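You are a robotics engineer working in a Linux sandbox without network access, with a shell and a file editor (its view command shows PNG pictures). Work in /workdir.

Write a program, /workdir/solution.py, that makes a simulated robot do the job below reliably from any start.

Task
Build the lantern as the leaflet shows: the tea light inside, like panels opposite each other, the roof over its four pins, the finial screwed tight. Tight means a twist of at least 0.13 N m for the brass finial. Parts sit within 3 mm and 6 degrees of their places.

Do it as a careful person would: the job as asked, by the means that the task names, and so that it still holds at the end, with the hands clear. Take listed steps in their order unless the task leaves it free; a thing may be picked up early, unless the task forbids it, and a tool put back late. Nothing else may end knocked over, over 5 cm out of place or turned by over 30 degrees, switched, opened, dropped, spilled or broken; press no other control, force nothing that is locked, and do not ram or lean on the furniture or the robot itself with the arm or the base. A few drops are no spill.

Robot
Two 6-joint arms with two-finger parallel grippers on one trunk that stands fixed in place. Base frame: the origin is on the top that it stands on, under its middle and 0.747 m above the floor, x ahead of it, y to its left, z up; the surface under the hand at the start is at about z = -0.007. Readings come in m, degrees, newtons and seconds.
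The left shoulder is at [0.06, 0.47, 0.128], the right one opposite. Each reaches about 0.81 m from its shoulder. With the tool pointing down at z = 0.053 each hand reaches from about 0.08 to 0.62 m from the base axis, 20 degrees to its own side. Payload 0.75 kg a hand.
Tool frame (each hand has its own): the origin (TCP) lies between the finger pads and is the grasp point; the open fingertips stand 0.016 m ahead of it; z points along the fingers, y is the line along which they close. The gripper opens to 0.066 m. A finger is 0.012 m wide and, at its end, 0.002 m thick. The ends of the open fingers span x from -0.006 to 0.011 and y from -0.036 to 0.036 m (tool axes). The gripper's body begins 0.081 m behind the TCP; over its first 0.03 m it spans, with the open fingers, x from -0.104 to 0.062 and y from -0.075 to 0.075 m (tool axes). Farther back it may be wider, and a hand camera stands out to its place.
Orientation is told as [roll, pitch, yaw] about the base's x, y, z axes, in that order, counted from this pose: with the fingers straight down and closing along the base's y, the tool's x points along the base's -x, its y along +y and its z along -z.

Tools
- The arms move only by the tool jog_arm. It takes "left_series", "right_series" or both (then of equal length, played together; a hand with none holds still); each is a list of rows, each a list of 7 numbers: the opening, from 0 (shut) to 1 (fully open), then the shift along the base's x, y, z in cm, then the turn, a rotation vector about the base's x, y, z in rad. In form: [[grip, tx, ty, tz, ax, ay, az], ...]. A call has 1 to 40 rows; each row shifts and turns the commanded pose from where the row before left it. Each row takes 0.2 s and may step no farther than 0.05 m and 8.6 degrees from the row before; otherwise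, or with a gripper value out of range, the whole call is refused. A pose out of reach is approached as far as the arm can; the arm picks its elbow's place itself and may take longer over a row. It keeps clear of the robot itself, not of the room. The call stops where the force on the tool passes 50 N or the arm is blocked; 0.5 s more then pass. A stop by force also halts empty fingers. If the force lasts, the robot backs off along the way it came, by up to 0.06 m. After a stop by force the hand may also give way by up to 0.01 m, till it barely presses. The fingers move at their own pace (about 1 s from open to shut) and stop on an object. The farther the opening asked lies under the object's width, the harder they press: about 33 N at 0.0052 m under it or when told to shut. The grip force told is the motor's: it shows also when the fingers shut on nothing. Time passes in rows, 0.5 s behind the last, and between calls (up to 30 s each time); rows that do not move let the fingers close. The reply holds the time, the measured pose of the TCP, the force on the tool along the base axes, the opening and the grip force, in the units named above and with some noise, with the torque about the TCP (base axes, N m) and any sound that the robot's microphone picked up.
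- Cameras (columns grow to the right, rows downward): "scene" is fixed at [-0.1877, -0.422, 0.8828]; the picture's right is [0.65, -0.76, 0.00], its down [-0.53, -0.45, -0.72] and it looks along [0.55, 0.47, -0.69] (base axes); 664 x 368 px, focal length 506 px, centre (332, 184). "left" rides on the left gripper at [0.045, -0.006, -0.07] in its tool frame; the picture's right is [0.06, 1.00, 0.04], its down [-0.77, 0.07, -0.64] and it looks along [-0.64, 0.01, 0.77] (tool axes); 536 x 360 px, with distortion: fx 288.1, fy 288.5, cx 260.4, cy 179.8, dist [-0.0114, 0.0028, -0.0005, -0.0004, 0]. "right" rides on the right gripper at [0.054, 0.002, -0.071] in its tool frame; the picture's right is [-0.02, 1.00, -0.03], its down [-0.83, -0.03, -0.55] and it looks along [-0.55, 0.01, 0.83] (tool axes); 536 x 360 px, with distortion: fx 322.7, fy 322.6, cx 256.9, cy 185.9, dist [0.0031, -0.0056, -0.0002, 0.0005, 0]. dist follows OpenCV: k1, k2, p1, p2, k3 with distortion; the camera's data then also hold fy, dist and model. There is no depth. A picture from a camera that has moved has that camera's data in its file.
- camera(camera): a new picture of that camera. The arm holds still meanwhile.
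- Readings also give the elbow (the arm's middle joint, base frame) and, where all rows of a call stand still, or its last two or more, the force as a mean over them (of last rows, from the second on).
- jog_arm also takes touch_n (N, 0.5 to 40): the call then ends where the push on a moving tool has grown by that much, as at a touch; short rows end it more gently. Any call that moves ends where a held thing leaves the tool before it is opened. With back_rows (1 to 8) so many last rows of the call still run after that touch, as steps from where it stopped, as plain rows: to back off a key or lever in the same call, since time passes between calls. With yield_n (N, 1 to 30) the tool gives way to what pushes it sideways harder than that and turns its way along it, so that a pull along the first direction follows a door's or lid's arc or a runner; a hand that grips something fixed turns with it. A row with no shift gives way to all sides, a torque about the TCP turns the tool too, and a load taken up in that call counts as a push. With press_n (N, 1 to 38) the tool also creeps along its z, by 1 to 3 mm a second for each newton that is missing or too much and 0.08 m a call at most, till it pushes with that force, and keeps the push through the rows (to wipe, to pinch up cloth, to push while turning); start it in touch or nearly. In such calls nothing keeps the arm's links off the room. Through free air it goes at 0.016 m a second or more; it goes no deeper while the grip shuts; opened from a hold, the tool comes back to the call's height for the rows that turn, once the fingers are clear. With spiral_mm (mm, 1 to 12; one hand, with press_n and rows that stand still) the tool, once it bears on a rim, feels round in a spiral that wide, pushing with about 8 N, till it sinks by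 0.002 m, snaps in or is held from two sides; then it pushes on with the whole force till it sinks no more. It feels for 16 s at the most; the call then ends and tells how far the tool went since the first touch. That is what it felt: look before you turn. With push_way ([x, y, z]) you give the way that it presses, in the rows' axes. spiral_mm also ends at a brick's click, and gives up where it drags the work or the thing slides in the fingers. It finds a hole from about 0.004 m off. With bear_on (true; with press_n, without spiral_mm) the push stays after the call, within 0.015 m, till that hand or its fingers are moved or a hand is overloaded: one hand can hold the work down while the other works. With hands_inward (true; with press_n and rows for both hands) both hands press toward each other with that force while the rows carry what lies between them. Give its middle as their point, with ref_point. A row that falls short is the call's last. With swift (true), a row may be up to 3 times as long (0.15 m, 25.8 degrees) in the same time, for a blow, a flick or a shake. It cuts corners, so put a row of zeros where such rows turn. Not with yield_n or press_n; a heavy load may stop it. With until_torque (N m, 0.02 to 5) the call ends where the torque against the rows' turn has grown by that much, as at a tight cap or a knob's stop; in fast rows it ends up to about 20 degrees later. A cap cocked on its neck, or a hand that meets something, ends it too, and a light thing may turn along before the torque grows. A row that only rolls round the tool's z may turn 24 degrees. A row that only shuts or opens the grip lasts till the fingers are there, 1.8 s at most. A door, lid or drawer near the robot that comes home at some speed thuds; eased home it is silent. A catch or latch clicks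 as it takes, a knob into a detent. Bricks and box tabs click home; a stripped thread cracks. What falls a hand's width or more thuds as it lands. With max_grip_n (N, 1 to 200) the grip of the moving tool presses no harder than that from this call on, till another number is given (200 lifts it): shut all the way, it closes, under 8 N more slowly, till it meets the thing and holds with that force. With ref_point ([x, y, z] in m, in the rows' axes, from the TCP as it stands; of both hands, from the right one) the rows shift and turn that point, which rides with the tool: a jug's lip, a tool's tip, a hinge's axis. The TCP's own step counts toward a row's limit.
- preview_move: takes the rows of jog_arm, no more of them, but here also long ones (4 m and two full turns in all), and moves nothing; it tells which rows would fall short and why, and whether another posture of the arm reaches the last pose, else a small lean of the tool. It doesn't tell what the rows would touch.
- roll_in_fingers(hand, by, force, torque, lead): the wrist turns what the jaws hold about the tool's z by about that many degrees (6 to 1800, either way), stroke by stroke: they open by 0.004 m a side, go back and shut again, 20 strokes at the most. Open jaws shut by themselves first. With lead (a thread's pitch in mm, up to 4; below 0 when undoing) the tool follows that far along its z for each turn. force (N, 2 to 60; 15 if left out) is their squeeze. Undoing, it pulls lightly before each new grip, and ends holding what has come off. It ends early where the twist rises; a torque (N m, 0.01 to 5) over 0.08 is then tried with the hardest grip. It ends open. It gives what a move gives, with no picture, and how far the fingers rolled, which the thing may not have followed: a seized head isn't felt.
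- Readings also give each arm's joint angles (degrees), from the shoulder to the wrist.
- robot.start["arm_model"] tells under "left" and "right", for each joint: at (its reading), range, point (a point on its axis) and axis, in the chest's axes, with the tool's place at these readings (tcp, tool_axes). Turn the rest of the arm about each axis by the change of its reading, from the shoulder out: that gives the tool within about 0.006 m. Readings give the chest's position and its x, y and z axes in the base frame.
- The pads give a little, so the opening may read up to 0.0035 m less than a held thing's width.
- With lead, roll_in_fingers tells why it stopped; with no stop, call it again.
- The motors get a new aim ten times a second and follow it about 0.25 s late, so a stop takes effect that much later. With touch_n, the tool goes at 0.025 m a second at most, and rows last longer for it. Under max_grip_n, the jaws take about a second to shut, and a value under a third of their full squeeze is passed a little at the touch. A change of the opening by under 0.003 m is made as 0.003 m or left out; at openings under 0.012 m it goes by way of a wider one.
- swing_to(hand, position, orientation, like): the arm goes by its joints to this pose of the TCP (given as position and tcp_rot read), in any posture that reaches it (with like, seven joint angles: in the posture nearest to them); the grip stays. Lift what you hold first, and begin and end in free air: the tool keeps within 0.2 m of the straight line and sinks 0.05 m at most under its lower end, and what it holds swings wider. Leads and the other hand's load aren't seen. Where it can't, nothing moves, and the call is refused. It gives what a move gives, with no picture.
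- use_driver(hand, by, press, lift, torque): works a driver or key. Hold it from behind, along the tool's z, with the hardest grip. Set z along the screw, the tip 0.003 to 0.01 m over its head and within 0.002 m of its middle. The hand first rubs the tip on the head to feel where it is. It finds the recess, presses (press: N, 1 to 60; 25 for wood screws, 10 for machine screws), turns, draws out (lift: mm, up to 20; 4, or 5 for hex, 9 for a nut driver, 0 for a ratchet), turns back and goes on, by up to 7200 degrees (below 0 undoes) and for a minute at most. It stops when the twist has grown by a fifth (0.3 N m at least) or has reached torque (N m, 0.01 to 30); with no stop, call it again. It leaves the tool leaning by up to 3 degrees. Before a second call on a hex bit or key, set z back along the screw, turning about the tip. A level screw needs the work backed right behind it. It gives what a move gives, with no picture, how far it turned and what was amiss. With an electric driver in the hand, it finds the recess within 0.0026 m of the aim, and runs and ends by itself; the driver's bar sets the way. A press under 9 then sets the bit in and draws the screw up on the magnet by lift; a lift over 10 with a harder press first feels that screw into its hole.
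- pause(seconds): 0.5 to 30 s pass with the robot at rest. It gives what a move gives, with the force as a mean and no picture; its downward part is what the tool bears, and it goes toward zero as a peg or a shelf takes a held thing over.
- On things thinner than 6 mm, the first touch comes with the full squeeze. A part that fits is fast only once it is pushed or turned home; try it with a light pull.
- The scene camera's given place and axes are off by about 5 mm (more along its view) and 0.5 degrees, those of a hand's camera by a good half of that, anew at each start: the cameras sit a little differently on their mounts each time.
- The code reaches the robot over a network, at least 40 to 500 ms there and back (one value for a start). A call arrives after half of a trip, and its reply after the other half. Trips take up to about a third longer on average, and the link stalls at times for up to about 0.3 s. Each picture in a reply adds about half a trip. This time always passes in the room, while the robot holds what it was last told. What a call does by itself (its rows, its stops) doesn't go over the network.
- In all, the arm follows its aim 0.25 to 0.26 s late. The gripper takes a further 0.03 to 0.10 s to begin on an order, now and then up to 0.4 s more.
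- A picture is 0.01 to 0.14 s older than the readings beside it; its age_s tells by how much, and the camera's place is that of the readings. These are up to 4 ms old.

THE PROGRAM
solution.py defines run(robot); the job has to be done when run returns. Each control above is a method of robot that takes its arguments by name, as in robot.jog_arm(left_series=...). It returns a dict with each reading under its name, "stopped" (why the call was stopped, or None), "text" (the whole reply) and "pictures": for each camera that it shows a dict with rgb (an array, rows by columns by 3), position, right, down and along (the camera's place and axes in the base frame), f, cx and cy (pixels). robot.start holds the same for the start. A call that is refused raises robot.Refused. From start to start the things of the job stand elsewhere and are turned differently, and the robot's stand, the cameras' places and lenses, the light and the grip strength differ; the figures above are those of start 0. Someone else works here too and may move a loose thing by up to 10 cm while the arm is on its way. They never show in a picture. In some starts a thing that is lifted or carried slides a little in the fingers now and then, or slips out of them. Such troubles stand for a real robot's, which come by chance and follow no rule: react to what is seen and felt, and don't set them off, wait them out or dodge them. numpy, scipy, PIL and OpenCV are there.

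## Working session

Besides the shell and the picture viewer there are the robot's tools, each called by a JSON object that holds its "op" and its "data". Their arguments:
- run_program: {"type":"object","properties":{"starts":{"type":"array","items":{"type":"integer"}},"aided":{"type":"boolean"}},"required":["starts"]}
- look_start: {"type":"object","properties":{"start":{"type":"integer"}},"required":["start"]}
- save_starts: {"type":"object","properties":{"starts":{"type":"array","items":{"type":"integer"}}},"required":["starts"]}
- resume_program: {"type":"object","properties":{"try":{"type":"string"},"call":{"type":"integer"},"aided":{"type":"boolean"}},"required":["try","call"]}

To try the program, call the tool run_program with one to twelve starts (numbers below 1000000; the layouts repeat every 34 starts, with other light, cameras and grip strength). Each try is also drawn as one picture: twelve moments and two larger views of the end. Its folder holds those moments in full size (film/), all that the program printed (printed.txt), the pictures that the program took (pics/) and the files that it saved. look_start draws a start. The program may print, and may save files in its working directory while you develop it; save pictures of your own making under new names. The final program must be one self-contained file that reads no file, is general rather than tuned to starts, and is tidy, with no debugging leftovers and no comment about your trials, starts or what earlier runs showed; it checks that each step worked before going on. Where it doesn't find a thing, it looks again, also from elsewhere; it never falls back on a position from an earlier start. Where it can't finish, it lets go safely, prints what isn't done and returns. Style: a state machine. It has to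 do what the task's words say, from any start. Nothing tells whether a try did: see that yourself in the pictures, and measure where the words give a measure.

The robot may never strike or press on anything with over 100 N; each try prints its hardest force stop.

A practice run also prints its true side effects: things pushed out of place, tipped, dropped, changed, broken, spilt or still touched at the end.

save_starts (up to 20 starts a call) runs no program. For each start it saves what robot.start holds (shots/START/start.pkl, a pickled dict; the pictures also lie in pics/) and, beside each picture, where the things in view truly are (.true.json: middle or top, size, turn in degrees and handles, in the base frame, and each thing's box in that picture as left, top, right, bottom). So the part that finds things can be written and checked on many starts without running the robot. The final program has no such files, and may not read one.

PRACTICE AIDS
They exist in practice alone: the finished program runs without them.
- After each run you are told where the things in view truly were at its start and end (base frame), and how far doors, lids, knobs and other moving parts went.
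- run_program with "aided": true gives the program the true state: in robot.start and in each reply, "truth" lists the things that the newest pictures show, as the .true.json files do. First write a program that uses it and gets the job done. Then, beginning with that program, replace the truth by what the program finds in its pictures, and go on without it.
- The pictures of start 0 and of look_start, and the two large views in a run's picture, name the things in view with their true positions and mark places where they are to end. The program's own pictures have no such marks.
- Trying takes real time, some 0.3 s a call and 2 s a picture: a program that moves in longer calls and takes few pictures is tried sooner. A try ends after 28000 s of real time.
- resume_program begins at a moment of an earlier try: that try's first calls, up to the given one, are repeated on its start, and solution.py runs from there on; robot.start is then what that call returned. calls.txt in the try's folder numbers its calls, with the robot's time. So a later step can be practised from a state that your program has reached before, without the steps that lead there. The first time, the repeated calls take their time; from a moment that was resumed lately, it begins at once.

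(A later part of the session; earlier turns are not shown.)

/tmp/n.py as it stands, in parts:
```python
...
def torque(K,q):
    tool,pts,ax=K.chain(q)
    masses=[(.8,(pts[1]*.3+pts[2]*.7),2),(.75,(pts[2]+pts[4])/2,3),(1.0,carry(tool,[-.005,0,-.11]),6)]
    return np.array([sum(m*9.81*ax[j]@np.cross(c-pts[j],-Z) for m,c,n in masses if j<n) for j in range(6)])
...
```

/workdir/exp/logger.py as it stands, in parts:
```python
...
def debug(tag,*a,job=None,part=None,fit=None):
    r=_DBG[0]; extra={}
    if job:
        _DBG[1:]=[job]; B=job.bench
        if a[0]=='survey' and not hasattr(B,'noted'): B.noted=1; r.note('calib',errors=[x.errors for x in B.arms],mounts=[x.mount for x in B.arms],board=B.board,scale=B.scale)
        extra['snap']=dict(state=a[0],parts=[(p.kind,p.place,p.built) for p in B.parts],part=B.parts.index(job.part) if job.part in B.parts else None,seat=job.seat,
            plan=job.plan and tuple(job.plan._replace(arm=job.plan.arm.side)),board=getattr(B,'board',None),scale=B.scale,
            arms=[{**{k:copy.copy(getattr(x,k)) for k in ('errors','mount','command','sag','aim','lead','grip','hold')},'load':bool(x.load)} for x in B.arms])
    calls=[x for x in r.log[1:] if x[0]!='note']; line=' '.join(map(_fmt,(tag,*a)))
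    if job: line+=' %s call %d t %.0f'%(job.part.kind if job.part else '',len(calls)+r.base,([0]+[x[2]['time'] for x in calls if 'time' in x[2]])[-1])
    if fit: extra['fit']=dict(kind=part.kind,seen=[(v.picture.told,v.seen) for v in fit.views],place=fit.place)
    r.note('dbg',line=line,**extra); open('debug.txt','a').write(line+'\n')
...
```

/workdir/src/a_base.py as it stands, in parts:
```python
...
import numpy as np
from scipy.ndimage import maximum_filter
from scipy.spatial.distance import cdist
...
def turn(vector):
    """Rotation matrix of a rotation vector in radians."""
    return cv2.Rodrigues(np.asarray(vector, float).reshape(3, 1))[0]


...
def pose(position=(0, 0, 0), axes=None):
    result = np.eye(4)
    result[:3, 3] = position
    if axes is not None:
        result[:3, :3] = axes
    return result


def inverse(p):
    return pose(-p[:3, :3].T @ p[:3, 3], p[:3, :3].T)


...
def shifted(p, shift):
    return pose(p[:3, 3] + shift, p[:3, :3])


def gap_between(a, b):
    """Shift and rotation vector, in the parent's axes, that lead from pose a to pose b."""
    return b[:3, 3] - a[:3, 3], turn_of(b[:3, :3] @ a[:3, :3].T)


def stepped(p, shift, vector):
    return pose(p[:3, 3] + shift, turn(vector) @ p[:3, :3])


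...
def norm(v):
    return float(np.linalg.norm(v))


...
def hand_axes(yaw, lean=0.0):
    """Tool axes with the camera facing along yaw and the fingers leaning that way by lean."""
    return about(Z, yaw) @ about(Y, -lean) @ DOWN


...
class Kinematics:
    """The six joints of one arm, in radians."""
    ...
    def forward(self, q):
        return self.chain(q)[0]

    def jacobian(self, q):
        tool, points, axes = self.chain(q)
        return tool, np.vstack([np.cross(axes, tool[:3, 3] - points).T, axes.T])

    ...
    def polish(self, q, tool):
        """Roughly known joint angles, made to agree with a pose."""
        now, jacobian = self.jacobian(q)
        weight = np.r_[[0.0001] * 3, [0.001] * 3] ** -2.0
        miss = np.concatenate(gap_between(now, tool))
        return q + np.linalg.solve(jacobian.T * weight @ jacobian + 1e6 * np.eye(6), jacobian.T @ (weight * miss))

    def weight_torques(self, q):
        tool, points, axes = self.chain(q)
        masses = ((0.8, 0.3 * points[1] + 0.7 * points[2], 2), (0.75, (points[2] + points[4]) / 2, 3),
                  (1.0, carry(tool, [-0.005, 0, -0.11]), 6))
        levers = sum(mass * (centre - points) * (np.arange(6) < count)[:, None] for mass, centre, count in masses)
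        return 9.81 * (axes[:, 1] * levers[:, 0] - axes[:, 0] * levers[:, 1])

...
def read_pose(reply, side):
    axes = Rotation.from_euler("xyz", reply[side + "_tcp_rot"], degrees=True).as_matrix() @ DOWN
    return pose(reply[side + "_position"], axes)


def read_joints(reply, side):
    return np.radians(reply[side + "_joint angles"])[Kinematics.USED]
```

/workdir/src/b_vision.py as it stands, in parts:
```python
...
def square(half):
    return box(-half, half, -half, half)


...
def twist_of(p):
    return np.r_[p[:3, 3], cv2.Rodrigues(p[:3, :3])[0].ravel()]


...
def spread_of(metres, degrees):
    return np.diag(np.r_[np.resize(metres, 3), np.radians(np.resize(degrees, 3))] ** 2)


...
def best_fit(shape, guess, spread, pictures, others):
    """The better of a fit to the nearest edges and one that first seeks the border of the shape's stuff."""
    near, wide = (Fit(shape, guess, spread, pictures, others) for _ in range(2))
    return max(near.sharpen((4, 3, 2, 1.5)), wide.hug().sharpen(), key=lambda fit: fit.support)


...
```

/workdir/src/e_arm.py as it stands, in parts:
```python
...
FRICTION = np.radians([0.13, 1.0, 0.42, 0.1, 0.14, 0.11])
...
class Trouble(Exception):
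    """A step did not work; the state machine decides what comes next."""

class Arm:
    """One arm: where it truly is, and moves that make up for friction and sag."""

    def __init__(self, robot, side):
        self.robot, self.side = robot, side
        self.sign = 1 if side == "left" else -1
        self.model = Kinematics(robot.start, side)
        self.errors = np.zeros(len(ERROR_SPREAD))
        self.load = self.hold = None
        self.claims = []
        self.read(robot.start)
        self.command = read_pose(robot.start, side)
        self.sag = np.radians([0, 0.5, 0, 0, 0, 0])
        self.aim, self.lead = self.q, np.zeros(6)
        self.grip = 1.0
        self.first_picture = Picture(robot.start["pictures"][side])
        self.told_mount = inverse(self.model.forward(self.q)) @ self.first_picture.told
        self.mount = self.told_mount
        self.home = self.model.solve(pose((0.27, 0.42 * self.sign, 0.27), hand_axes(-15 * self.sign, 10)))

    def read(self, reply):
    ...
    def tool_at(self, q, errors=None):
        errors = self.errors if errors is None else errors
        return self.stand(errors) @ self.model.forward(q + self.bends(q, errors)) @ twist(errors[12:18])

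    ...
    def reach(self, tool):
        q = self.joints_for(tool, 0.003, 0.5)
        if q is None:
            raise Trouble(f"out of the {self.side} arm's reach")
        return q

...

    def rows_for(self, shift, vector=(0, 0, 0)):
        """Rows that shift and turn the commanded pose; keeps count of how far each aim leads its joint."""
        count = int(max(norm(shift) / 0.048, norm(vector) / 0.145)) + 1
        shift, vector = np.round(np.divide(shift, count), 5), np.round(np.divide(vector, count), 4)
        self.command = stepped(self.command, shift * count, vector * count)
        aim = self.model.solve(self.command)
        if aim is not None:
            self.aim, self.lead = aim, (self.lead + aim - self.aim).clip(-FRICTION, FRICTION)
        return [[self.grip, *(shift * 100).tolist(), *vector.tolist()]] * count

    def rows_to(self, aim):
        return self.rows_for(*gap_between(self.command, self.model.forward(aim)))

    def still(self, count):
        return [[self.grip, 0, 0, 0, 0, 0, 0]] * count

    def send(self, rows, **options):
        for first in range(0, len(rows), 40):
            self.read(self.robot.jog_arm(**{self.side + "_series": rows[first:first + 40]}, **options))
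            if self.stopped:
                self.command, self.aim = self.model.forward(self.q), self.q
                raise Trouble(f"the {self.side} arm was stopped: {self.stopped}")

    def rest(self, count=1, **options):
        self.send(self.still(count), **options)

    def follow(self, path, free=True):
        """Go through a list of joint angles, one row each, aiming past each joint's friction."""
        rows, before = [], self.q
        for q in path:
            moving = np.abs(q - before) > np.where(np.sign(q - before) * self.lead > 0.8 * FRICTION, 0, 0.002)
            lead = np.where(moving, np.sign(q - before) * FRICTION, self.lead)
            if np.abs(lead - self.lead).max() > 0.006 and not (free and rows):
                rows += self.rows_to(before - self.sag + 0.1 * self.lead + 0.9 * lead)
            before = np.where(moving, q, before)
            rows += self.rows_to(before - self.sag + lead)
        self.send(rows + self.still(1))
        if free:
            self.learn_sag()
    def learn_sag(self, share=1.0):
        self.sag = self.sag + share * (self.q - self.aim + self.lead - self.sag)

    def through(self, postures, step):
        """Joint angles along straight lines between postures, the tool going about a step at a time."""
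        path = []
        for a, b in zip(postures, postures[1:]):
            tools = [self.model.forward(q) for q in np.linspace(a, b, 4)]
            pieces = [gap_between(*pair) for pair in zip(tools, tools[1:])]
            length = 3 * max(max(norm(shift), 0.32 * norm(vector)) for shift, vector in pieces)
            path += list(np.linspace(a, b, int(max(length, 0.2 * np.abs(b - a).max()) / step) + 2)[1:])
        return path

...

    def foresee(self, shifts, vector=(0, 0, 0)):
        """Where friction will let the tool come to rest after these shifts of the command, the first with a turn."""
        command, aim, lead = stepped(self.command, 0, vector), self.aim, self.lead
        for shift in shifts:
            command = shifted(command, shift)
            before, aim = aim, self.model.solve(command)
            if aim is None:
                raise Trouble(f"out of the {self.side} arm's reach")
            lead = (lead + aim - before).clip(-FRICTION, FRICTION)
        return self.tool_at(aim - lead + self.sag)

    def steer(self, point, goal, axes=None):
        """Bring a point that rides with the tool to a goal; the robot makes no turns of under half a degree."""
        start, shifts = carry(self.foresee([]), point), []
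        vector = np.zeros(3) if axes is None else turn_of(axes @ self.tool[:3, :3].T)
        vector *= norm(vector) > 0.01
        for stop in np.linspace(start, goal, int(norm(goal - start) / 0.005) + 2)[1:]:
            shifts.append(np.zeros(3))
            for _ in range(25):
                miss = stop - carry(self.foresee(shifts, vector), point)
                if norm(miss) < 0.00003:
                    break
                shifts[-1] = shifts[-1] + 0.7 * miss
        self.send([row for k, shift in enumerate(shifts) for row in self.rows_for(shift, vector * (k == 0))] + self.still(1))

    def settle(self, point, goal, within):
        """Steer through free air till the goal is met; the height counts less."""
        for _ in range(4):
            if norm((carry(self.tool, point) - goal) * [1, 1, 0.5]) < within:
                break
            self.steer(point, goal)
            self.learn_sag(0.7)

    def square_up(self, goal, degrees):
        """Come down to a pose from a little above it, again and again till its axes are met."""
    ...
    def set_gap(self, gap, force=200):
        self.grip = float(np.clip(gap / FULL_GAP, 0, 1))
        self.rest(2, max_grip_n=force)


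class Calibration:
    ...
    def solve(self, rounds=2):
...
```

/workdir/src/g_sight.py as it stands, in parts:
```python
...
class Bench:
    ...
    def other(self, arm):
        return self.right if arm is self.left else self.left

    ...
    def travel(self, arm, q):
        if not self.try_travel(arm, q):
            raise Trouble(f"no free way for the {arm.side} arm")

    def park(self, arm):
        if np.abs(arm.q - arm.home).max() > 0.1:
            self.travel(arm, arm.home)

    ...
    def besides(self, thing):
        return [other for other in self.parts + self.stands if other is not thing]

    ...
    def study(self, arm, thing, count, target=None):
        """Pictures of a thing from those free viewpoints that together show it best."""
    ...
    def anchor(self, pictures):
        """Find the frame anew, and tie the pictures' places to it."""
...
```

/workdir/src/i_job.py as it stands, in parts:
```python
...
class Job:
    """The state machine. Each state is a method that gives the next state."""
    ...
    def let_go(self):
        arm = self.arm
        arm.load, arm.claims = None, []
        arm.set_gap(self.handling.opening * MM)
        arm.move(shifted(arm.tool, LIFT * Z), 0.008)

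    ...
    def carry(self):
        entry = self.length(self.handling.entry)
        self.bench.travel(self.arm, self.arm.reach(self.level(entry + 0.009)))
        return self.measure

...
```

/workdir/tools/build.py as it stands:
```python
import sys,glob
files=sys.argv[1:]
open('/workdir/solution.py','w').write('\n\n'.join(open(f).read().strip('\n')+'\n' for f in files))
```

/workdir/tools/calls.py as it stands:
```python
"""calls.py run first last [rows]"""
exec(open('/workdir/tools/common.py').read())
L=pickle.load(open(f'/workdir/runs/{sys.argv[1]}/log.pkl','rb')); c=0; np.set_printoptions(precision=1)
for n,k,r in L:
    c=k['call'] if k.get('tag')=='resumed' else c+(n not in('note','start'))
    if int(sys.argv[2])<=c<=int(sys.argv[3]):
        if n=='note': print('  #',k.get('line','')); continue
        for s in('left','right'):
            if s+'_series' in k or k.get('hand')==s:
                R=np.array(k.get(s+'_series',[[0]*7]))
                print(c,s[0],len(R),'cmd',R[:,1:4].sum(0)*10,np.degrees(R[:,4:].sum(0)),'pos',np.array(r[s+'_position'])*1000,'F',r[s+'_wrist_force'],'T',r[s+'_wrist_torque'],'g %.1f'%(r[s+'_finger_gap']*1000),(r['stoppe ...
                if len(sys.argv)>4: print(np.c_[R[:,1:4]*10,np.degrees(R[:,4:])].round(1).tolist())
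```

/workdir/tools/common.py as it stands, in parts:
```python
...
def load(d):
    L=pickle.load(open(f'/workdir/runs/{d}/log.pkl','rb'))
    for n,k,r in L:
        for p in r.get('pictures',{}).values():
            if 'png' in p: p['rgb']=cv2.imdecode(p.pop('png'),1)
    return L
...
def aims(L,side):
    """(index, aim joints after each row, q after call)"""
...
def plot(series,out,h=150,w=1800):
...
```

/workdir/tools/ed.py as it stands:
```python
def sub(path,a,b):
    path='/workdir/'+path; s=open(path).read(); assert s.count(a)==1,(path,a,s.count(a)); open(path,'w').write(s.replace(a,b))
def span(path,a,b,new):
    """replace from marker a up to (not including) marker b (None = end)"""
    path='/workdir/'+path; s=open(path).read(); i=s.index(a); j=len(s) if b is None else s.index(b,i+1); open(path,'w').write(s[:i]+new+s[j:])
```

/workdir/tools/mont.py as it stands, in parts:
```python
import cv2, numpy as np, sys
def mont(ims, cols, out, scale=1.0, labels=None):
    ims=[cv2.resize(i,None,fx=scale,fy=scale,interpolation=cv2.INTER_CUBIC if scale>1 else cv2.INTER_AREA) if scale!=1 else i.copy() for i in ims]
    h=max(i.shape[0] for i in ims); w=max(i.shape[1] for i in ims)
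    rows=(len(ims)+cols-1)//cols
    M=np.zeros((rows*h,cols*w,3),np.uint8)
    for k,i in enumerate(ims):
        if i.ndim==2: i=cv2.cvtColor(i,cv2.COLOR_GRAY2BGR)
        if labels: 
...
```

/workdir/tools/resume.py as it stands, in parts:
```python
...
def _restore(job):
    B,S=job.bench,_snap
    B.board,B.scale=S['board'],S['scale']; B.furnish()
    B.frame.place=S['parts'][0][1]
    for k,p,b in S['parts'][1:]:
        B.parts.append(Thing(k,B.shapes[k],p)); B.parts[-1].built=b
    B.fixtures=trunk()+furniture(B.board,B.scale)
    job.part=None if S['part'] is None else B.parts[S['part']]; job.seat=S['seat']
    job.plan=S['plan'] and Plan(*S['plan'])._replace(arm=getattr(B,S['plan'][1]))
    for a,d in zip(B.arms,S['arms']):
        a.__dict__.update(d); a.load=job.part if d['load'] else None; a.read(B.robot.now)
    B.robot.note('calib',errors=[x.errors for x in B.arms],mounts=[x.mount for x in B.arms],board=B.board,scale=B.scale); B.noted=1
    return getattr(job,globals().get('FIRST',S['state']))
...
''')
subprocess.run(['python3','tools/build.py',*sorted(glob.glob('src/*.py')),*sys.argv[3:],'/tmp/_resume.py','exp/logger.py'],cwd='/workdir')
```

View /workdir/view/a.png

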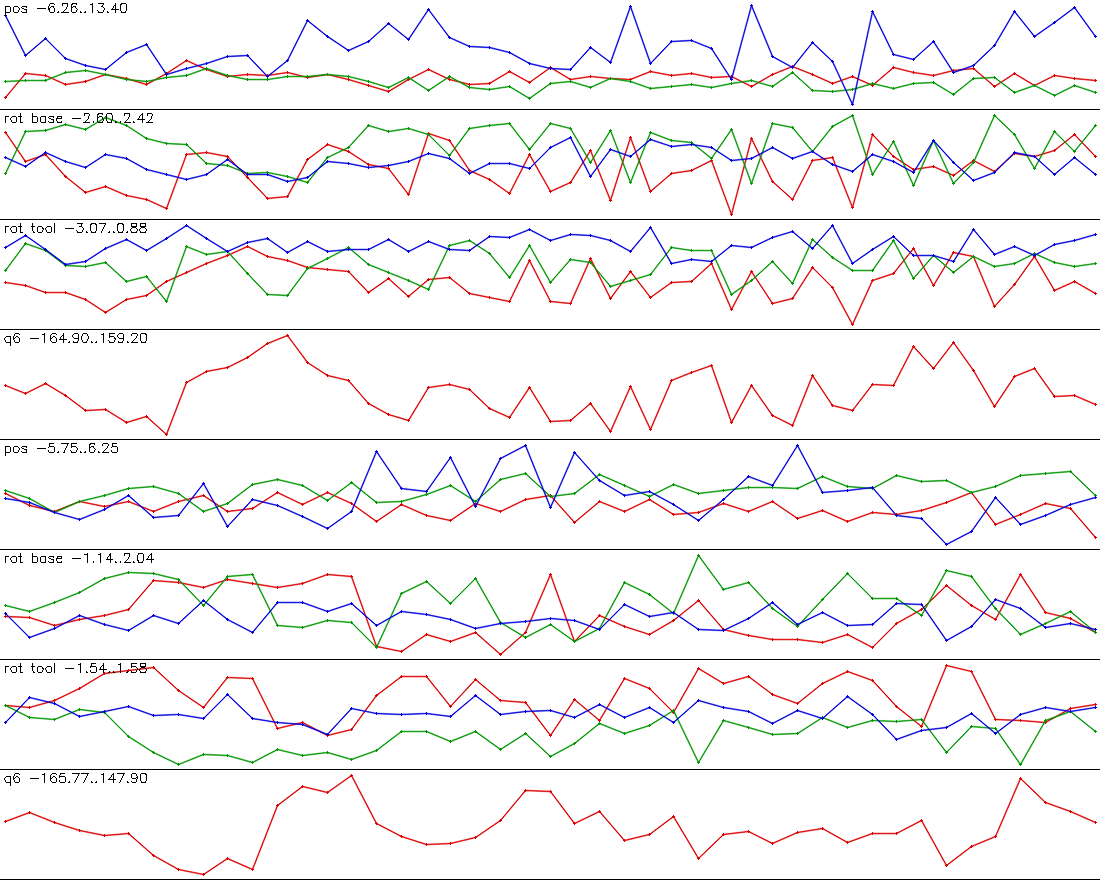

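```bash
cd /workdir && cat > /tmp/s.py <<'EOF'
exec(open('/workdir/tools/common.py').read())
ser=[]
for run in ('020_start3','020_start0','020_start5'):
  L=pickle.load(open(f'runs/{run}/log.pkl','rb'))
  for side in('left','right'):
    K=Kinematics(L[0][2],side); lead=np.zeros(6); prev=read_joints(L[0][2],side); D=[]
    for i,A,q,r in aims(L,side):
        first=prev
        for a in A:
            if a is not None: lead=(lead+a-prev).clip(-FRICTION,FRICTION); prev=a
        if r[side+'_finger_gap']>.06 and np.abs(prev-first).max()>.2: D.append((q,q-prev+lead,lead/FRICTION))
    Q=np.array([d[0] for d in D]); S=np.degrees([d[1] for d in D])
    A=[];JJ=[]
    for q,_,l in D:
        tool,Jm=K.jacobian(q); Ji=np.linalg.inv(Jm); R=tool[:3,:3]; JJ.append(Jm)
        A.append(np.c_[np.diag(K.weight_torques(q)),Ji[:,3:]@R,Ji[:,:3]*.1,np.diag(l),np.eye(6),Ji[:,3:]])
    A=np.array(A); print(run,side)
    for n in (12,18,24,27):
        M=A[:,:,:n].reshape(-1,n); c=np.linalg.solve(M.T@M+1e-2*np.eye(n),M.T@S.ravel()); e=S-A[:,:,:n]@c; t=np.einsum('nij,nj->ni',JJ,np.radians(e))
        print('  ',n,e.std(0),t[:,:3].std(0)*1000,np.degrees(t[:,3:].std(0)), c if n==18 else '')
        if n==18 and run!='020_start5': ser+=[(side,np.degrees([K.forward(q)[:3,:3].T@x[3:] for q,x in zip(Q,t)]).T)]
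plot(ser,'view/a.png',110,1100)
EOF
rm -f view/*; python3 /tmp/s.py
```

```text
020_start3 left
   12 [0.14 0.3  0.27 0.17 0.25 0.26] [0.7  0.63 1.79] [0.2  0.26 0.18] 
   18 [0.14 0.22 0.27 0.17 0.25 0.24] [0.69 0.58 1.64] [0.2  0.19 0.16] [ 0.    0.16  0.1   0.57  0.12 -0.15  0.52 -0.99  0.03  0.06  0.05  4.22  0.02  0.21 -0.03 -0.02 -0.02 -0.08]
   24 [0.15 0.21 0.27 0.17 0.25 0.24] [0.67 0.63 1.57] [0.21 0.19 0.16] 
   27 [0.14 0.21 0.27 0.16 0.25 0.24] [0.68 0.63 1.54] [0.2  0.2  0.16] 
020_start3 right
   12 [0.21 0.28 0.31 0.19 0.25 0.27] [1.02 0.85 1.69] [0.24 0.24 0.16] 
   18 [0.19 0.27 0.29 0.19 0.22 0.25] [1.02 0.8  1.54] [0.22 0.19 0.15] [ 0.    0.17  0.06  0.48  0.43  1.73 -1.19 -0.83  0.01 -0.2  -0.92  6.42 -0.08  0.09 -0.1   0.   -0.12 -0.1 ]
   24 [0.19 0.27 0.29 0.19 0.22 0.26] [1.01 0.81 1.57] [0.22 0.2  0.16] 
   27 [0.19 0.27 0.29 0.19 0.21 0.25] [1.02 0.82 1.6 ] [0.22 0.2  0.15] 
020_start0 left
   12 [0.15 0.22 0.29 0.17 0.21 0.25] [0.84 0.68 1.49] [0.21 0.2  0.16] 
   18 [0.15 0.21 0.29 0.16 0.19 0.23] [0.81 0.68 1.5 ] [0.17 0.16 0.14] [ 0.    0.16  0.08  0.68  0.34  0.39  0.43 -0.8   0.09 -0.35  0.14  2.89 -0.05  0.09  0.   -0.01 -0.1  -0.09]
   24 [0.15 0.2  0.29 0.16 0.19 0.23] [0.8  0.65 1.48] [0.17 0.17 0.14] 
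   27 [0.15 0.2  0.28 0.16 0.19 0.23] [0.8  0.65 1.48] [0.17 0.17 0.14] 
020_start0 right
   12 [0.11 0.21 0.25 0.19 0.23 0.25] [0.66 0.62 1.37] [0.18 0.18 0.19] 
   18 [0.1  0.2  0.23 0.19 0.21 0.23] [0.71 0.61 1.38] [0.19 0.16 0.16] [ 0.    0.17  0.09  0.49  0.09  1.53 -0.01 -0.95  0.   -0.13 -0.04  3.3  -0.05  0.02 -0.1  -0.06 -0.08 -0.12]
   24 [0.1  0.2  0.23 0.19 0.2  0.23] [0.64 0.62 1.37] [0.19 0.16 0.17] 
   27 [0.1  0.19 0.23 0.19 0.2  0.22] [0.65 0.62 1.34] [0.19 0.15 0.17] 
020_start5 left
   12 [0.15 0.26 0.41 0.17 0.33 0.23] [0.68 0.91 1.52] [0.26 0.2  0.16] 
   18 [0.15 0.26 0.41 0.16 0.3  0.23] [0.64 0.78 1.6 ] [0.23 0.19 0.15] [ 0.    0.19  0.06  0.53  0.38  0.38  0.88 -0.79  0.09 -0.55  1.02  3.77 -0.02 -0.02  0.05 -0.06 -0.14 -0.01]
   24 [0.15 0.25 0.4  0.16 0.3  0.23] [0.66 0.7  1.46] [0.22 0.18 0.15] 
   27 [0.14 0.26 0.4  0.14 0.29 0.22] [0.65 0.69 1.5 ] [0.23 0.17 0.16] 
020_start5 right
   12 [0.17 0.28 0.39 0.2  0.3  0.27] [0.75 1.08 1.89] [0.25 0.23 0.17] 
   18 [0.15 0.28 0.34 0.19 0.27 0.26] [0.73 0.98 1.7 ] [0.2  0.17 0.14] [ 0.    0.15  0.11  0.59  0.39  0.38 -1.01 -0.75 -0.03  0.19  0.04  4.92 -0.05  0.06 -0.24 -0.02 -0.14 -0.03]
   24 [0.14 0.26 0.32 0.19 0.27 0.26] [0.8  0.88 1.78] [0.19 0.18 0.16] 
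   27 [0.15 0.25 0.32 0.18 0.28 0.23] [0.74 0.87 1.77] [0.19 0.17 0.14] 
```

```bash
cd /workdir && python3 - <<'EOF'
exec(open('tools/ed.py').read())
sub('src/e_arm.py','''class Arm:
''','''class Servo:
    """Where the joints come to rest for a command: friction makes them trail their aim, and weight makes them sag.

    The command's offset, the joints' softness and what is left over near one posture are learnt from free moves.
    """

    LEFT_OVER = np.diag(np.radians([0.1, 0.2, 0.25, 0.15, 0.2, 0.2]) ** 2)

    def __init__(self, model, q):
        self.model = model
        self.softness = np.radians([0, 0.17, 0.09, 0.55, 0.3, 0])
        self.lead, self.left_over = np.zeros(6), np.zeros(6)
        self.doubt = block_diag(np.zeros((6, 6)), np.diag(0.2 * self.softness) ** 2, self.LEFT_OVER)
        self.restart(q)

    def restart(self, q):
        self.command, self.aim, self.last = self.model.forward(q), q, q
        self.doubt[:6, :6] += spread_of(0.004, 1)

    def sag(self, q):
        return self.softness * self.model.weight_torques(q) + self.left_over

    def step(self, shift, vector=(0, 0, 0)):
        self.command = stepped(self.command, shift, vector)
        aim = self.model.solve(self.command)
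        if aim is not None:
            self.aim, self.lead = aim, (self.lead + aim - self.aim).clip(-FRICTION, FRICTION)
        return aim is not None

    def resting(self):
        return self.aim - self.lead + self.sag(self.aim)

    def learn(self, q):
        keep = np.exp(-0.1 - norm(q - self.last))
        fade = np.repeat([1, 1, keep], 6)
        self.last, self.left_over, self.doubt = q, keep * self.left_over, self.doubt * np.outer(fade, fade)
        self.doubt[12:, 12:] += (1 - keep ** 2) * self.LEFT_OVER
        self.doubt[:6, :6] += spread_of(0.0001, 0.03)
        tool, jacobian = self.model.jacobian(q)
        offset = np.linalg.solve(jacobian, block_diag(np.eye(3), tool[:3, :3]))
        effect = np.c_[offset, np.diag(self.model.weight_torques(q)), np.eye(6)]
        noise = offset @ spread_of(0.0003, 0.08) @ offset.T
        gain = self.doubt @ effect.T @ np.linalg.inv(effect @ self.doubt @ effect.T + noise)
        change = gain @ (q - self.resting())
        self.doubt = self.doubt - gain @ effect @ self.doubt
        self.command = shifted(self.command, change[:3]) @ pose(axes=turn(change[3:6]))
        self.aim = self.aim + offset @ change[:6]
        self.softness, self.left_over = self.softness + change[6:12], self.left_over + change[12:]


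class Arm:
''')
sub('src/a_base.py','from scipy.ndimage','from scipy.linalg import block_diag\nfrom scipy.ndimage')
EOF
cat > /tmp/s.py <<'EOF'
exec(open('/workdir/tools/common.py').read())
E={k:[] for k in('old big','old small','new big','new small')}
for run in ('020_start3','020_start0','020_start5'):
  L=pickle.load(open(f'runs/{run}/log.pkl','rb'))
  for side in('left','right'):
    K=Kinematics(L[0][2],side); q=K.polish(read_joints(L[0][2],side),read_pose(L[0][2],side)); S=Servo(K,q); O=Servo(K,q); sag=np.zeros(6); state=''
    for n,k,r in L:
        if 'snap' in k: state=k['snap']['state']
        if n=='jog_arm' and side+'_series' in k:
            rows=np.array(k[side+'_series'])
            for row in rows:
                for s in(S,O): s.step(row[1:4]/100,row[4:])
            q0,q=q,K.polish(read_joints(r,side),read_pose(r,side))
            if np.abs(rows[:,1:]).max()==0 or state in('sink','enter') or len(rows)==40: continue
            size='big' if np.abs(q-q0).max()>.2 else 'small'
            for name,p in(('old',O.aim-O.lead+sag),('new',S.resting())):
                a,b=gap_between(K.forward(p),K.forward(q)); E[name+' '+size].append(np.r_[a*1000,np.degrees(b)])
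            sag=q-O.aim+O.lead; S.learn(q)
for k,v in E.items(): print(k,len(v),np.sqrt(np.mean(np.square(v),0)),np.abs(v).max(0))
EOF
python3 /tmp/s.py
```

```text
old big 315 [3.16 2.98 6.18 1.3  1.28 0.93] [13.5  15.29 19.64  5.67  4.1   4.61]
old small 139 [1.04 1.08 2.57 0.3  0.28 0.26] [ 4.21  8.91 11.51  1.21  1.09  1.65]
new big 315 [0.98 0.99 2.62 0.33 0.35 0.22] [ 2.98  4.5  12.47  1.65  1.54  0.66]
new small 139 [0.8  0.72 2.43 0.29 0.24 0.19] [2.92 2.55 7.69 0.88 0.73 0.57]
```

```bash
cd /workdir && python3 - <<'EOF'
exec(open('tools/ed.py').read())
f='src/e_arm.py'
sub(f,'''        self.command = read_pose(robot.start, side)
        self.sag = np.radians([0, 0.5, 0, 0, 0, 0])
        self.aim, self.lead = self.q, np.zeros(6)
''','''        self.servo = Servo(self.model, self.q)
''')
span(f,'    def rows_for','    def through','''    def rows_for(self, shift, vector=(0, 0, 0)):
        """Rows that shift and turn the commanded pose."""
        count = int(max(norm(shift) / 0.048, norm(vector) / 0.145)) + 1
        shift, vector = np.round(np.divide(shift, count), 5), np.round(np.divide(vector, count), 4)
        self.servo.step(shift * count, vector * count)
        return [[self.grip, *(shift * 100).tolist(), *vector.tolist()]] * count

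    def rows_to(self, q, lead):
        return self.rows_for(*gap_between(self.servo.command, self.model.forward(q - self.servo.sag(q) + lead)))

    def still(self, count):
        return [[self.grip, 0, 0, 0, 0, 0, 0]] * count

    def send(self, rows, **options):
        for first in range(0, len(rows), 40):
            self.read(self.robot.jog_arm(**{self.side + "_series": rows[first:first + 40]}, **options))
            if self.stopped:
                self.servo.restart(self.q)
                raise Trouble(f"the {self.side} arm was stopped: {self.stopped}")

    def rest(self, count=1, **options):
        self.send(self.still(count), **options)

    def follow(self, path, free=True):
        """Go through a list of joint angles, one row each, aiming past each joint's friction."""
        rows, before, servo = [], self.q, self.servo
        for q in path:
            moving = np.abs(q - before) > np.where(np.sign(q - before) * servo.lead > 0.8 * FRICTION, 0, 0.002)
            lead = np.where(moving, np.sign(q - before) * FRICTION, servo.lead)
            if np.abs(lead - servo.lead).max() > 0.006 and not (free and rows):
                rows += self.rows_to(before, 0.1 * servo.lead + 0.9 * lead)
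            before = np.where(moving, q, before)
            rows += self.rows_to(before, lead)
        self.send(rows + self.still(1))
        if free:
            servo.learn(self.q)

''')
span(f,'    def foresee','    def steer','''    def foresee(self, shifts, vector=(0, 0, 0)):
        """Where the tool will come to rest after these shifts of the command, the first with a turn."""
        servo = copy.copy(self.servo)
        if not all(servo.step(shift, np.multiply(vector, k == 0)) for k, shift in enumerate(shifts)):
            raise Trouble(f"out of the {self.side} arm's reach")
        return self.tool_at(servo.resting())

''')
sub(f,'self.learn_sag(0.7)','self.servo.learn(self.q)')
sub('exp/logger.py',"for k in ('errors','mount','command','sag','aim','lead','grip','hold')},","for k in ('errors','mount','grip','hold')},'sv':{k:copy.copy(v) for k,v in x.servo.__dict__.items() if k!='model'},")
sub('tools/resume.py',"a.__dict__.update(d); a.load","a.__dict__.update(d); a.servo.__dict__.update(d.get('sv') or {{k:d[k] for k in('command','aim','lead')}}); a.load")
EOF
cat > exp/e9.py <<'EOF'

FIRST='screw'
def _tr(a,tag):
    r=[x for x in a.robot.log if x[0]!='note'][-1][2]
    T={t['name']:t for t in r.get('truth',[])}
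    debug(tag,*[x for n in('brass finial','lantern roof') if n in T for x in(np.array(T[n]['centre'])*1000,'%.0f/%d'%(T[n]['yaw'],T[n]['tilt']))],'F',a.force,'Tz',a.torque[2],'lag',np.degrees(a.servo.resting()[5]-a.q[5]),'q6 %.0f'%np.degrees(a.q[5]),(carry(a.tool,(0,0,.011))-_mid[0])*1000)
_mid=[0]
def _screw(self):
    B,arm,part=self.bench,self.arm,self.part; R=B.robot
    self.let_go()
    mid=_mid[0]=carry(part.place,.008*Z); a=B.left
    B.park(B.other(a)); a.set_gap(.066)
    P=B.study(a,part,3); B.anchor(P); f=best_fit(part.shape,part.place,spread_of(.002,.5),P,B.besides(part)); debug('fit',f.support,twist_of(inverse(part.place)@f.place)*1000)
    mid=_mid[0]=carry(f.place,.009*Z)
    g=min((pose(mid,hand_axes(yaw,0))@pose((0,0,-.011)) for yaw in range(-180,180,5)),key=lambda g:abs(a.model.solve(g)[5]+1.6))
    a.set_gap(.04); B.travel(a,a.reach(shifted(g,.035*Z)))
    for stroke in range(8):
        a.square_up(shifted(g,.005*Z),.5); a.settle((0,0,.011),carry(g,(0,0,.011)),.0007)
        a.set_gap(0,15); _tr(a,'gripped')
        for k in range(3):
            a.send(a.rows_for((0,0,0),-np.radians(60)*Z)+a.still(2)); _tr(a,'turn')
            if abs(a.torque[2])>.2: break
        z=a.tool[2,3]
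        if abs(a.torque[2])>.2: a.set_gap(.04); _tr(a,'open'); return
        a.set_gap(.04); _tr(a,'open')
        a.send(a.rows_for((0,0,0),np.radians(180)*Z)+a.still(1)); a.servo.learn(a.q); g=shifted(g,-.0007*Z)
Job.screw=_screw
EOF
python3 tools/resume.py 020_start3 531 exp/e9.py
```

```text
sink
```

{"op": "resume_program", "data": {"try": "020_start3", "call": 531, "aided": true}}

```text
start 3: the program ran to its end; ended at 1027 s after 60 calls; force stops 1, the hardest at 53 N; side effects: lantern roof is still touched; picture: runs/022_start3/film.png
truly, at the start (base frame, m): battery tea light middle [0.265, -0.081, 0.017], turned 128.0 degrees; fir panel middle [0.298, 0.327, 0.047], turned 98.0 degrees; fir panel middle [0.406, 0.338, 0.047], turned 92.0 degrees; star panel middle [0.399, 0.203, 0.047], turned 91.0 degrees; star panel middle [0.286, 0.203, 0.047], turned 92.0 degrees; lantern roof middle [0.383, -0.205, 0.02], turned -12.0 degrees; brass finial middle [0.272, -0.233, 0.012], turned 128.0 degrees; lantern frame middle [0.346, 0.036, 0.06], turned -88.0 degrees; lantern board middle [0.346, 0.036, 0.0], turned -88.0 degrees; lantern leaflet middle [0.613, 0.057, 0.123], turned -90.0 degrees; beeswax candle middle [0.477, -0.435, 0.045], turned -101.0 degrees
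truly, at the end (base frame, m): fir panel middle [0.39, 0.047, 0.062], turned 93.0 degrees; fir panel middle [0.298, 0.042, 0.062], turned 93.0 degrees; star panel middle [0.346, -0.002, 0.062], turned -177.0 degrees; star panel middle [0.341, 0.09, 0.062], turned -177.0 degrees; lantern roof middle [0.352, 0.045, 0.144], turned -144.0 degrees; brass finial middle [0.362, 0.046, 0.178], turned -40.0 degrees; lantern frame middle [0.344, 0.044, 0.06], turned -87.0 degrees; lantern board middle [0.344, 0.044, 0.0], turned -87.0 degrees; brass candle cup middle [0.245, -0.469, 0.018], turned -10.0 degrees; brass candle cup middle [0.325, -0.464, 0.015], turned -66.0 degrees; beeswax candle middle [0.409, -0.497, 0.045], turned -95.0 degrees; beeswax candle middle [0.477, -0.435, 0.045], turned -101.0 degrees; brass candle cup middle [0.385, -0.547, 0.015], turned -51.0 degrees; beeswax candle middle [0.479, -0.489, 0.045], turned -105.0 degrees; lantern leaflet middle [0.613, 0.057, 0.123], turned -90.0 degrees; beeswax candle middle [0.48, -0.618, 0.045], turned -87.0 degrees
ath>.Trouble: the left arm was stopped: stopped in row 4 (left hand): the force on the tool passed its limit at 53 N (the readings are from after the stop); the commanded pose is now the measured one
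```

```bash
cd /workdir && sed 's/\.0\b//g' runs/022_start3/debug.txt
```

```text
state _restore  call 531 t 0
state _screw finial call 531 t 0
anchor 0.75 [35, 47, 64] [-0.1 -0.4 0.1 0.1 0.3 -1.4]
fit 0.75 [0.6 -0.2 1.1 -5.4 -25.5 0.1]
gripped [349 40 168] -134/0 [349 40 132] -87/0 F [1.5 -0.5 -0.2] Tz -0.02 lag -0.10 q6 -93 [-1 -0.8 -0.7]
turn [348 41 177] 166/3 [347 39 141] -89/3 F [-3.6 6.4 -4.7] Tz 0.01 lag -0.44 q6 -153 [-2.4 0.5 8.2]
turn [347 40 183] 145/5 [345 38 147] -90/5 F [-8.5 12.6 -6.6] Tz 0.05 lag 321.15 q6 -175 [-3.7 -0.1 14.7]
turn [346 40 183] 145/5 [344 37 147] -91/5 F [-9.4 12.9 -7.4] Tz 0.02 lag 261.97 q6 -175 [-4.4 -0.8 14.8]
open [344 39 177] 145/2 [344 38 141] -91/2 F [-8.7 11.8 -5.8] Tz 0.01 lag 262.11 q6 -175 [-4.6 -1.6 16.5]
gripped [344 36 172] 101/5 [343 34 136] -135/5 F [3 -4.7 0.4] Tz -0.02 lag -2.24 q6 -90 [-1.1 -2 0.8]
turn [343 41 174] 39/4 [342 39 138] -138/4 F [-3.1 5.3 -6.8] Tz 0.05 lag 357.32 q6 -151 [-2.6 -1.8 3.3]
turn [343 43 184] 15/6 [341 40 148] -159/6 F [-8.9 11.9 -6.5] Tz 0.04 lag 322.12 q6 -175 [-4.1 -2.4 13]
turn [343 43 185] 15/6 [341 40 149] -159/6 F [-8.3 12.7 -7.2] Tz 0.01 lag 262.70 q6 -175 [-4.3 -2.6 14]
open [345 40 173] 15/5 [341 40 137] -158/5 F [-8.8 12.4 -6.8] Tz 0.01 lag 262.85 q6 -175 [-4 -2.4 15.6]
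gripped [349 38 167] -32/0 [349 38 132] -152/0 F [0.1 1.5 1.5] Tz 0.01 lag 38.35 q6 -170 [-8.6 52 -16]
turn [349 38 167] -32/0 [349 38 132] -152/0 F [-7.2 5.3 -2.9] Tz 0.11 lag 86.67 q6 -175 [-11.5 52.3 -18.8]
turn [349 38 167] -32/0 [349 38 132] -152/0 F [-7.2 5.8 -3.1] Tz 0.12 lag 12.74 q6 -175 [-10.7 51.1 -18.5]
turn [349 38 167] -32/0 [349 38 132] -152/0 F [-6.2 6 -3.1] Tz 0.12 lag 52.89 q6 -175 [-11.1 50.6 -18.1]
open [349 38 167] -32/0 [349 38 132] -152/0 F [-6.6 5.8 -2.3] Tz 0.11 lag 52.89 q6 -175 [-11 50.8 -17.8]
Traceback (most recent call last):
  File "solution.py", line 1954, in run
    try: _run(r)
         ~~~~^^^
  File "solution.py", line 1912, in run
    Job(robot).run()
    ~~~~~~~~~~~~~~^^
  File "solution.py", line 1655, in run
    state = state()
  File "solution.py", line 1880, in _screw
    a.square_up(shifted(g,.005*Z),.5); a.settle((0,0,.011),carry(g,(0,0,.011)),.0007)
    ~~~~~~~~~~~^^^^^^^^^^^^^^^^^^^^^^
  File "solution.py", line 1004, in square_up
    self.move(shifted(goal, 0.009 * Z), 0.01)
    ~~~~~~~~~^^^^^^^^^^^^^^^^^^^^^^^^^^^^^^^^
  File "solution.py", line 969, in move
    self.follow(self.line_to(goal, step), free)
    ~~~~~~~~~~~^^^^^^^^^^^^^^^^^^^^^^^^^^^^^^^^
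  File "solution.py", line 946, in follow
    self.send(rows + self.still(1))
    ~~~~~~~~~^^^^^^^^^^^^^^^^^^^^^^
  File "solution.py", line 931, in send
    raise Trouble(f"the {self.side} arm was stopped: {self.stopped}")
<run_path>.Trouble: the left arm was stopped: stopped in row 4 (left hand): the force on the tool passed its limit at 53 N (the readings are from after the stop); the commanded pose is now the measured one
```

```bash
cd /workdir && python3 tools/calls.py 022_start3 543 556 | grep -v '#'; python3 - <<'EOF'
exec(open('/workdir/tools/common.py').read())
L=pickle.load(open('/workdir/runs/022_start3/log.pkl','rb')); c=531
for n,k,r in L[1:]:
    if n!='note':
        c+=1
        if 548<=c<=556: print(c,r['time'],r['left_joint angles'],r['text'].split('chest axes')[1].split('\n',1)[-1][:200] if c>551 else '')
EOF
```

```text
543 l 29 cmd [ 24.7 -22.4 -80.2] [   7.8  -40.2 -169.7] pos [348.7  35.7 208.1] F [-7.5, 11.6, -4.9] T [0.15, 0.13, 0.01] g 40.0 
544 l 9 cmd [  0.    3.1 -18.2] [-1.  -0.1 -0.2] pos [349.8  35.5 173.6] F [8.9, -12.8, 5.4] T [0.21, 0.08, 0.06] g 40.0 
545 l 2 cmd [-2.  -2.1 -3.1] [0. 0. 0.] pos [349.7  34.7 171.4] F [9.3, -13.2, 3.6] T [0.2, 0.08, 0.01] g 40.0 
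546 l 2 cmd [0. 0. 0.] [0. 0. 0.] pos [348.5  34.  170.4] F [1.5, -0.5, -0.2] T [-0.19, -0.12, -0.02] g 25.4 
547 l 10 cmd [0. 0. 0.] [  0.   0. -60.] pos [347.9  36.  178.8] F [-3.6, 6.4, -4.7] T [0.0, -0.19, 0.01] g 25.4 
548 l 10 cmd [0. 0. 0.] [  0.   0. -60.] pos [346.9  35.5 185. ] F [-8.5, 12.6, -6.6] T [-0.11, -0.2, 0.05] g 25.4 
549 l 10 cmd [0. 0. 0.] [  0.   0. -60.] pos [346.2  34.8 185.1] F [-9.4, 12.9, -7.4] T [-0.11, -0.18, 0.02] g 25.4 
550 l 2 cmd [0. 0. 0.] [0. 0. 0.] pos [346.   34.1 186.8] F [-8.7, 11.8, -5.8] T [-0.16, -0.15, 0.01] g 40.2 
551 l 23 cmd [0. 0. 0.] [  0.   0. 180.] pos [344.3  32.9 187.1] F [-8.6, 14.2, -6.9] T [-0.15, -0.12, -0.02] g 40.2 
552 l 40 cmd [ -5.5 -10.4  -2.6] [  2.9  -1.4 -44.8] pos [340.4  20.4 167.4] F [4.0, -3.9, -1.8] T [-0.12, -0.02, 0.0] g 40.2 
553 l 31 cmd [ 2.3  1.1 -5. ] [  1.   -2.3 -42.3] pos [343.5  20.9 163.6] F [0.6, 0.2, -1.8] T [-0.09, -0.01, -0.02] g 39.7 
554 l 8 cmd [-1.1  7.4  3.8] [ 6.   5.5 -3.7] pos [340.3  28.9 181.4] F [-2.5, 4.7, -1.0] T [0.11, 0.03, 0.03] g 39.7 
555 l 8 cmd [2.5 3.3 8.8] [-3.7  0.8 -2.2] pos [344.5  31.  172.7] F [8.1, -12.8, 3.1] T [0.18, 0.05, 0.05] g 39.7 
556 l 3 cmd [ 2.7 -1.6 16.9] [-1.2 -0.4 -1.5] pos [346.4  29.7 192.8] F [-2.9, 5.0, -5.7] T [-0.16, -0.15, 0.0] g 39.7 
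548 908.1 [55.2, 34.9, 0.0, 46.5, 3.6, 97.6, -175.2] 
549 909.0 [55.3, 35.0, 0.0, 46.3, 3.6, 97.7, -175.2] 
550 910.3 [55.3, 35.1, 0.0, 45.9, 3.8, 97.9, -175.3] 
551 915.6 [58.4, 40.5, 0.0, 36.2, -3.9, 106.5, 5.5] 
552 924.5 [61.0, 40.5, 0.0, 40.4, -8.0, 101.1, -36.5] : [[1.0, 0.0, 0.0], [0.0, 1.0, 0.0], [0.0, 0.0, 1.0]]
553 931.9 [60.5, 33.5, 0.0, 53.5, -7.5, 88.6, -78.2] : [[1.0, 0.0, 0.0], [0.0, 1.0, 0.0], [0.0, 0.0, 1.0]]
554 934.2 [59.8, 37.9, 0.0, 42.2, -6.1, 101.2, -84.6] : [[1.0, 0.0, 0.0], [0.0, 1.0, 0.0], [0.0, 0.0, 1.0]]
555 936.4 [58.3, 36.2, 0.0, 46.7, -3.3, 97.0, -87.0] : [[1.0, 0.0, 0.0], [0.0, 1.0, 0.0], [0.0, 0.0, 1.0]]
556 937.7 [58.1, 36.2, 0.0, 42.9, -3.2, 99.3, -88.9] : [[1.0, 0.0, 0.0], [0.0, 1.0, 0.0], [0.0, 0.0, 1.0]]
```

```bash
cd /workdir && python3 - <<'EOF'
exec(open('tools/ed.py').read())
f='exp/e9.py'
sub(f,'[5]+1.6','[5]-1.6')
span(f,'    for stroke','Job.screw','''    a.square_up(shifted(g,.005*Z),.5); a.settle((0,0,.011),carry(g,(0,0,.011)),.0007)
    for stroke in range(10):
        a.set_gap(0,15); _tr(a,'gripped')
        for k in range(3):
            a.follow([a.q-np.radians(7.5*j)*np.eye(6)[5] for j in range(1,9)],False); _tr(a,'turn')
            if abs(a.torque[2])>.2: break
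        if abs(a.torque[2])>.2: a.set_gap(.04); _tr(a,'open'); return
        a.set_gap(.04); _tr(a,'open')
        a.follow([a.q+np.radians(7.5*j)*np.eye(6)[5] for j in range(1,25)]); g=shifted(g,-.0007*Z); a.settle((0,0,.011),carry(g,(0,0,.011)),.001)
''')
EOF
python3 tools/resume.py 020_start3 531 exp/e9.py
```

```text
sink
```

{"op": "resume_program", "data": {"try": "020_start3", "call": 531, "aided": true}}

```text
start 3: the program ran to its end; ended at 1094 s after 103 calls; force stops 0; side effects: lantern roof is still touched; picture: runs/023_start3/film.png
truly, at the start (base frame, m): battery tea light middle [0.265, -0.081, 0.017], turned 128.0 degrees; fir panel middle [0.298, 0.327, 0.047], turned 98.0 degrees; fir panel middle [0.406, 0.338, 0.047], turned 92.0 degrees; star panel middle [0.399, 0.203, 0.047], turned 91.0 degrees; star panel middle [0.286, 0.203, 0.047], turned 92.0 degrees; lantern roof middle [0.383, -0.205, 0.02], turned -12.0 degrees; brass finial middle [0.272, -0.233, 0.012], turned 128.0 degrees; lantern frame middle [0.346, 0.036, 0.06], turned -88.0 degrees; lantern board middle [0.346, 0.036, 0.0], turned -88.0 degrees; lantern leaflet middle [0.613, 0.057, 0.123], turned -90.0 degrees; beeswax candle middle [0.477, -0.435, 0.045], turned -101.0 degrees
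truly, at the end (base frame, m): fir panel middle [0.395, 0.039, 0.062], turned 92.0 degrees; fir panel middle [0.303, 0.036, 0.062], turned 92.0 degrees; star panel middle [0.351, -0.008, 0.062], turned -178.0 degrees; star panel middle [0.347, 0.084, 0.062], turned -178.0 degrees; lantern roof middle [0.349, 0.038, 0.132], turned -88.0 degrees; brass finial middle [0.349, 0.038, 0.163], turned -131.0 degrees; lantern frame middle [0.349, 0.038, 0.06], turned -88.0 degrees; lantern board middle [0.349, 0.038, 0.0], turned -88.0 degrees; brass candle cup middle [0.245, -0.469, 0.018], turned -10.0 degrees; brass candle cup middle [0.325, -0.464, 0.015], turned -66.0 degrees; lantern leaflet middle [0.613, 0.057, 0.123], turned -90.0 degrees; beeswax candle middle [0.409, -0.497, 0.045], turned -95.0 degrees; beeswax candle middle [0.477, -0.435, 0.045], turned -101.0 degrees; brass candle cup middle [0.385, -0.547, 0.015], turned -51.0 degrees; beeswax candle middle [0.479, -0.489, 0.045], turned -105.0 degrees; beeswax candle middle [0.48, -0.618, 0.045], turned -87.0 degrees
```

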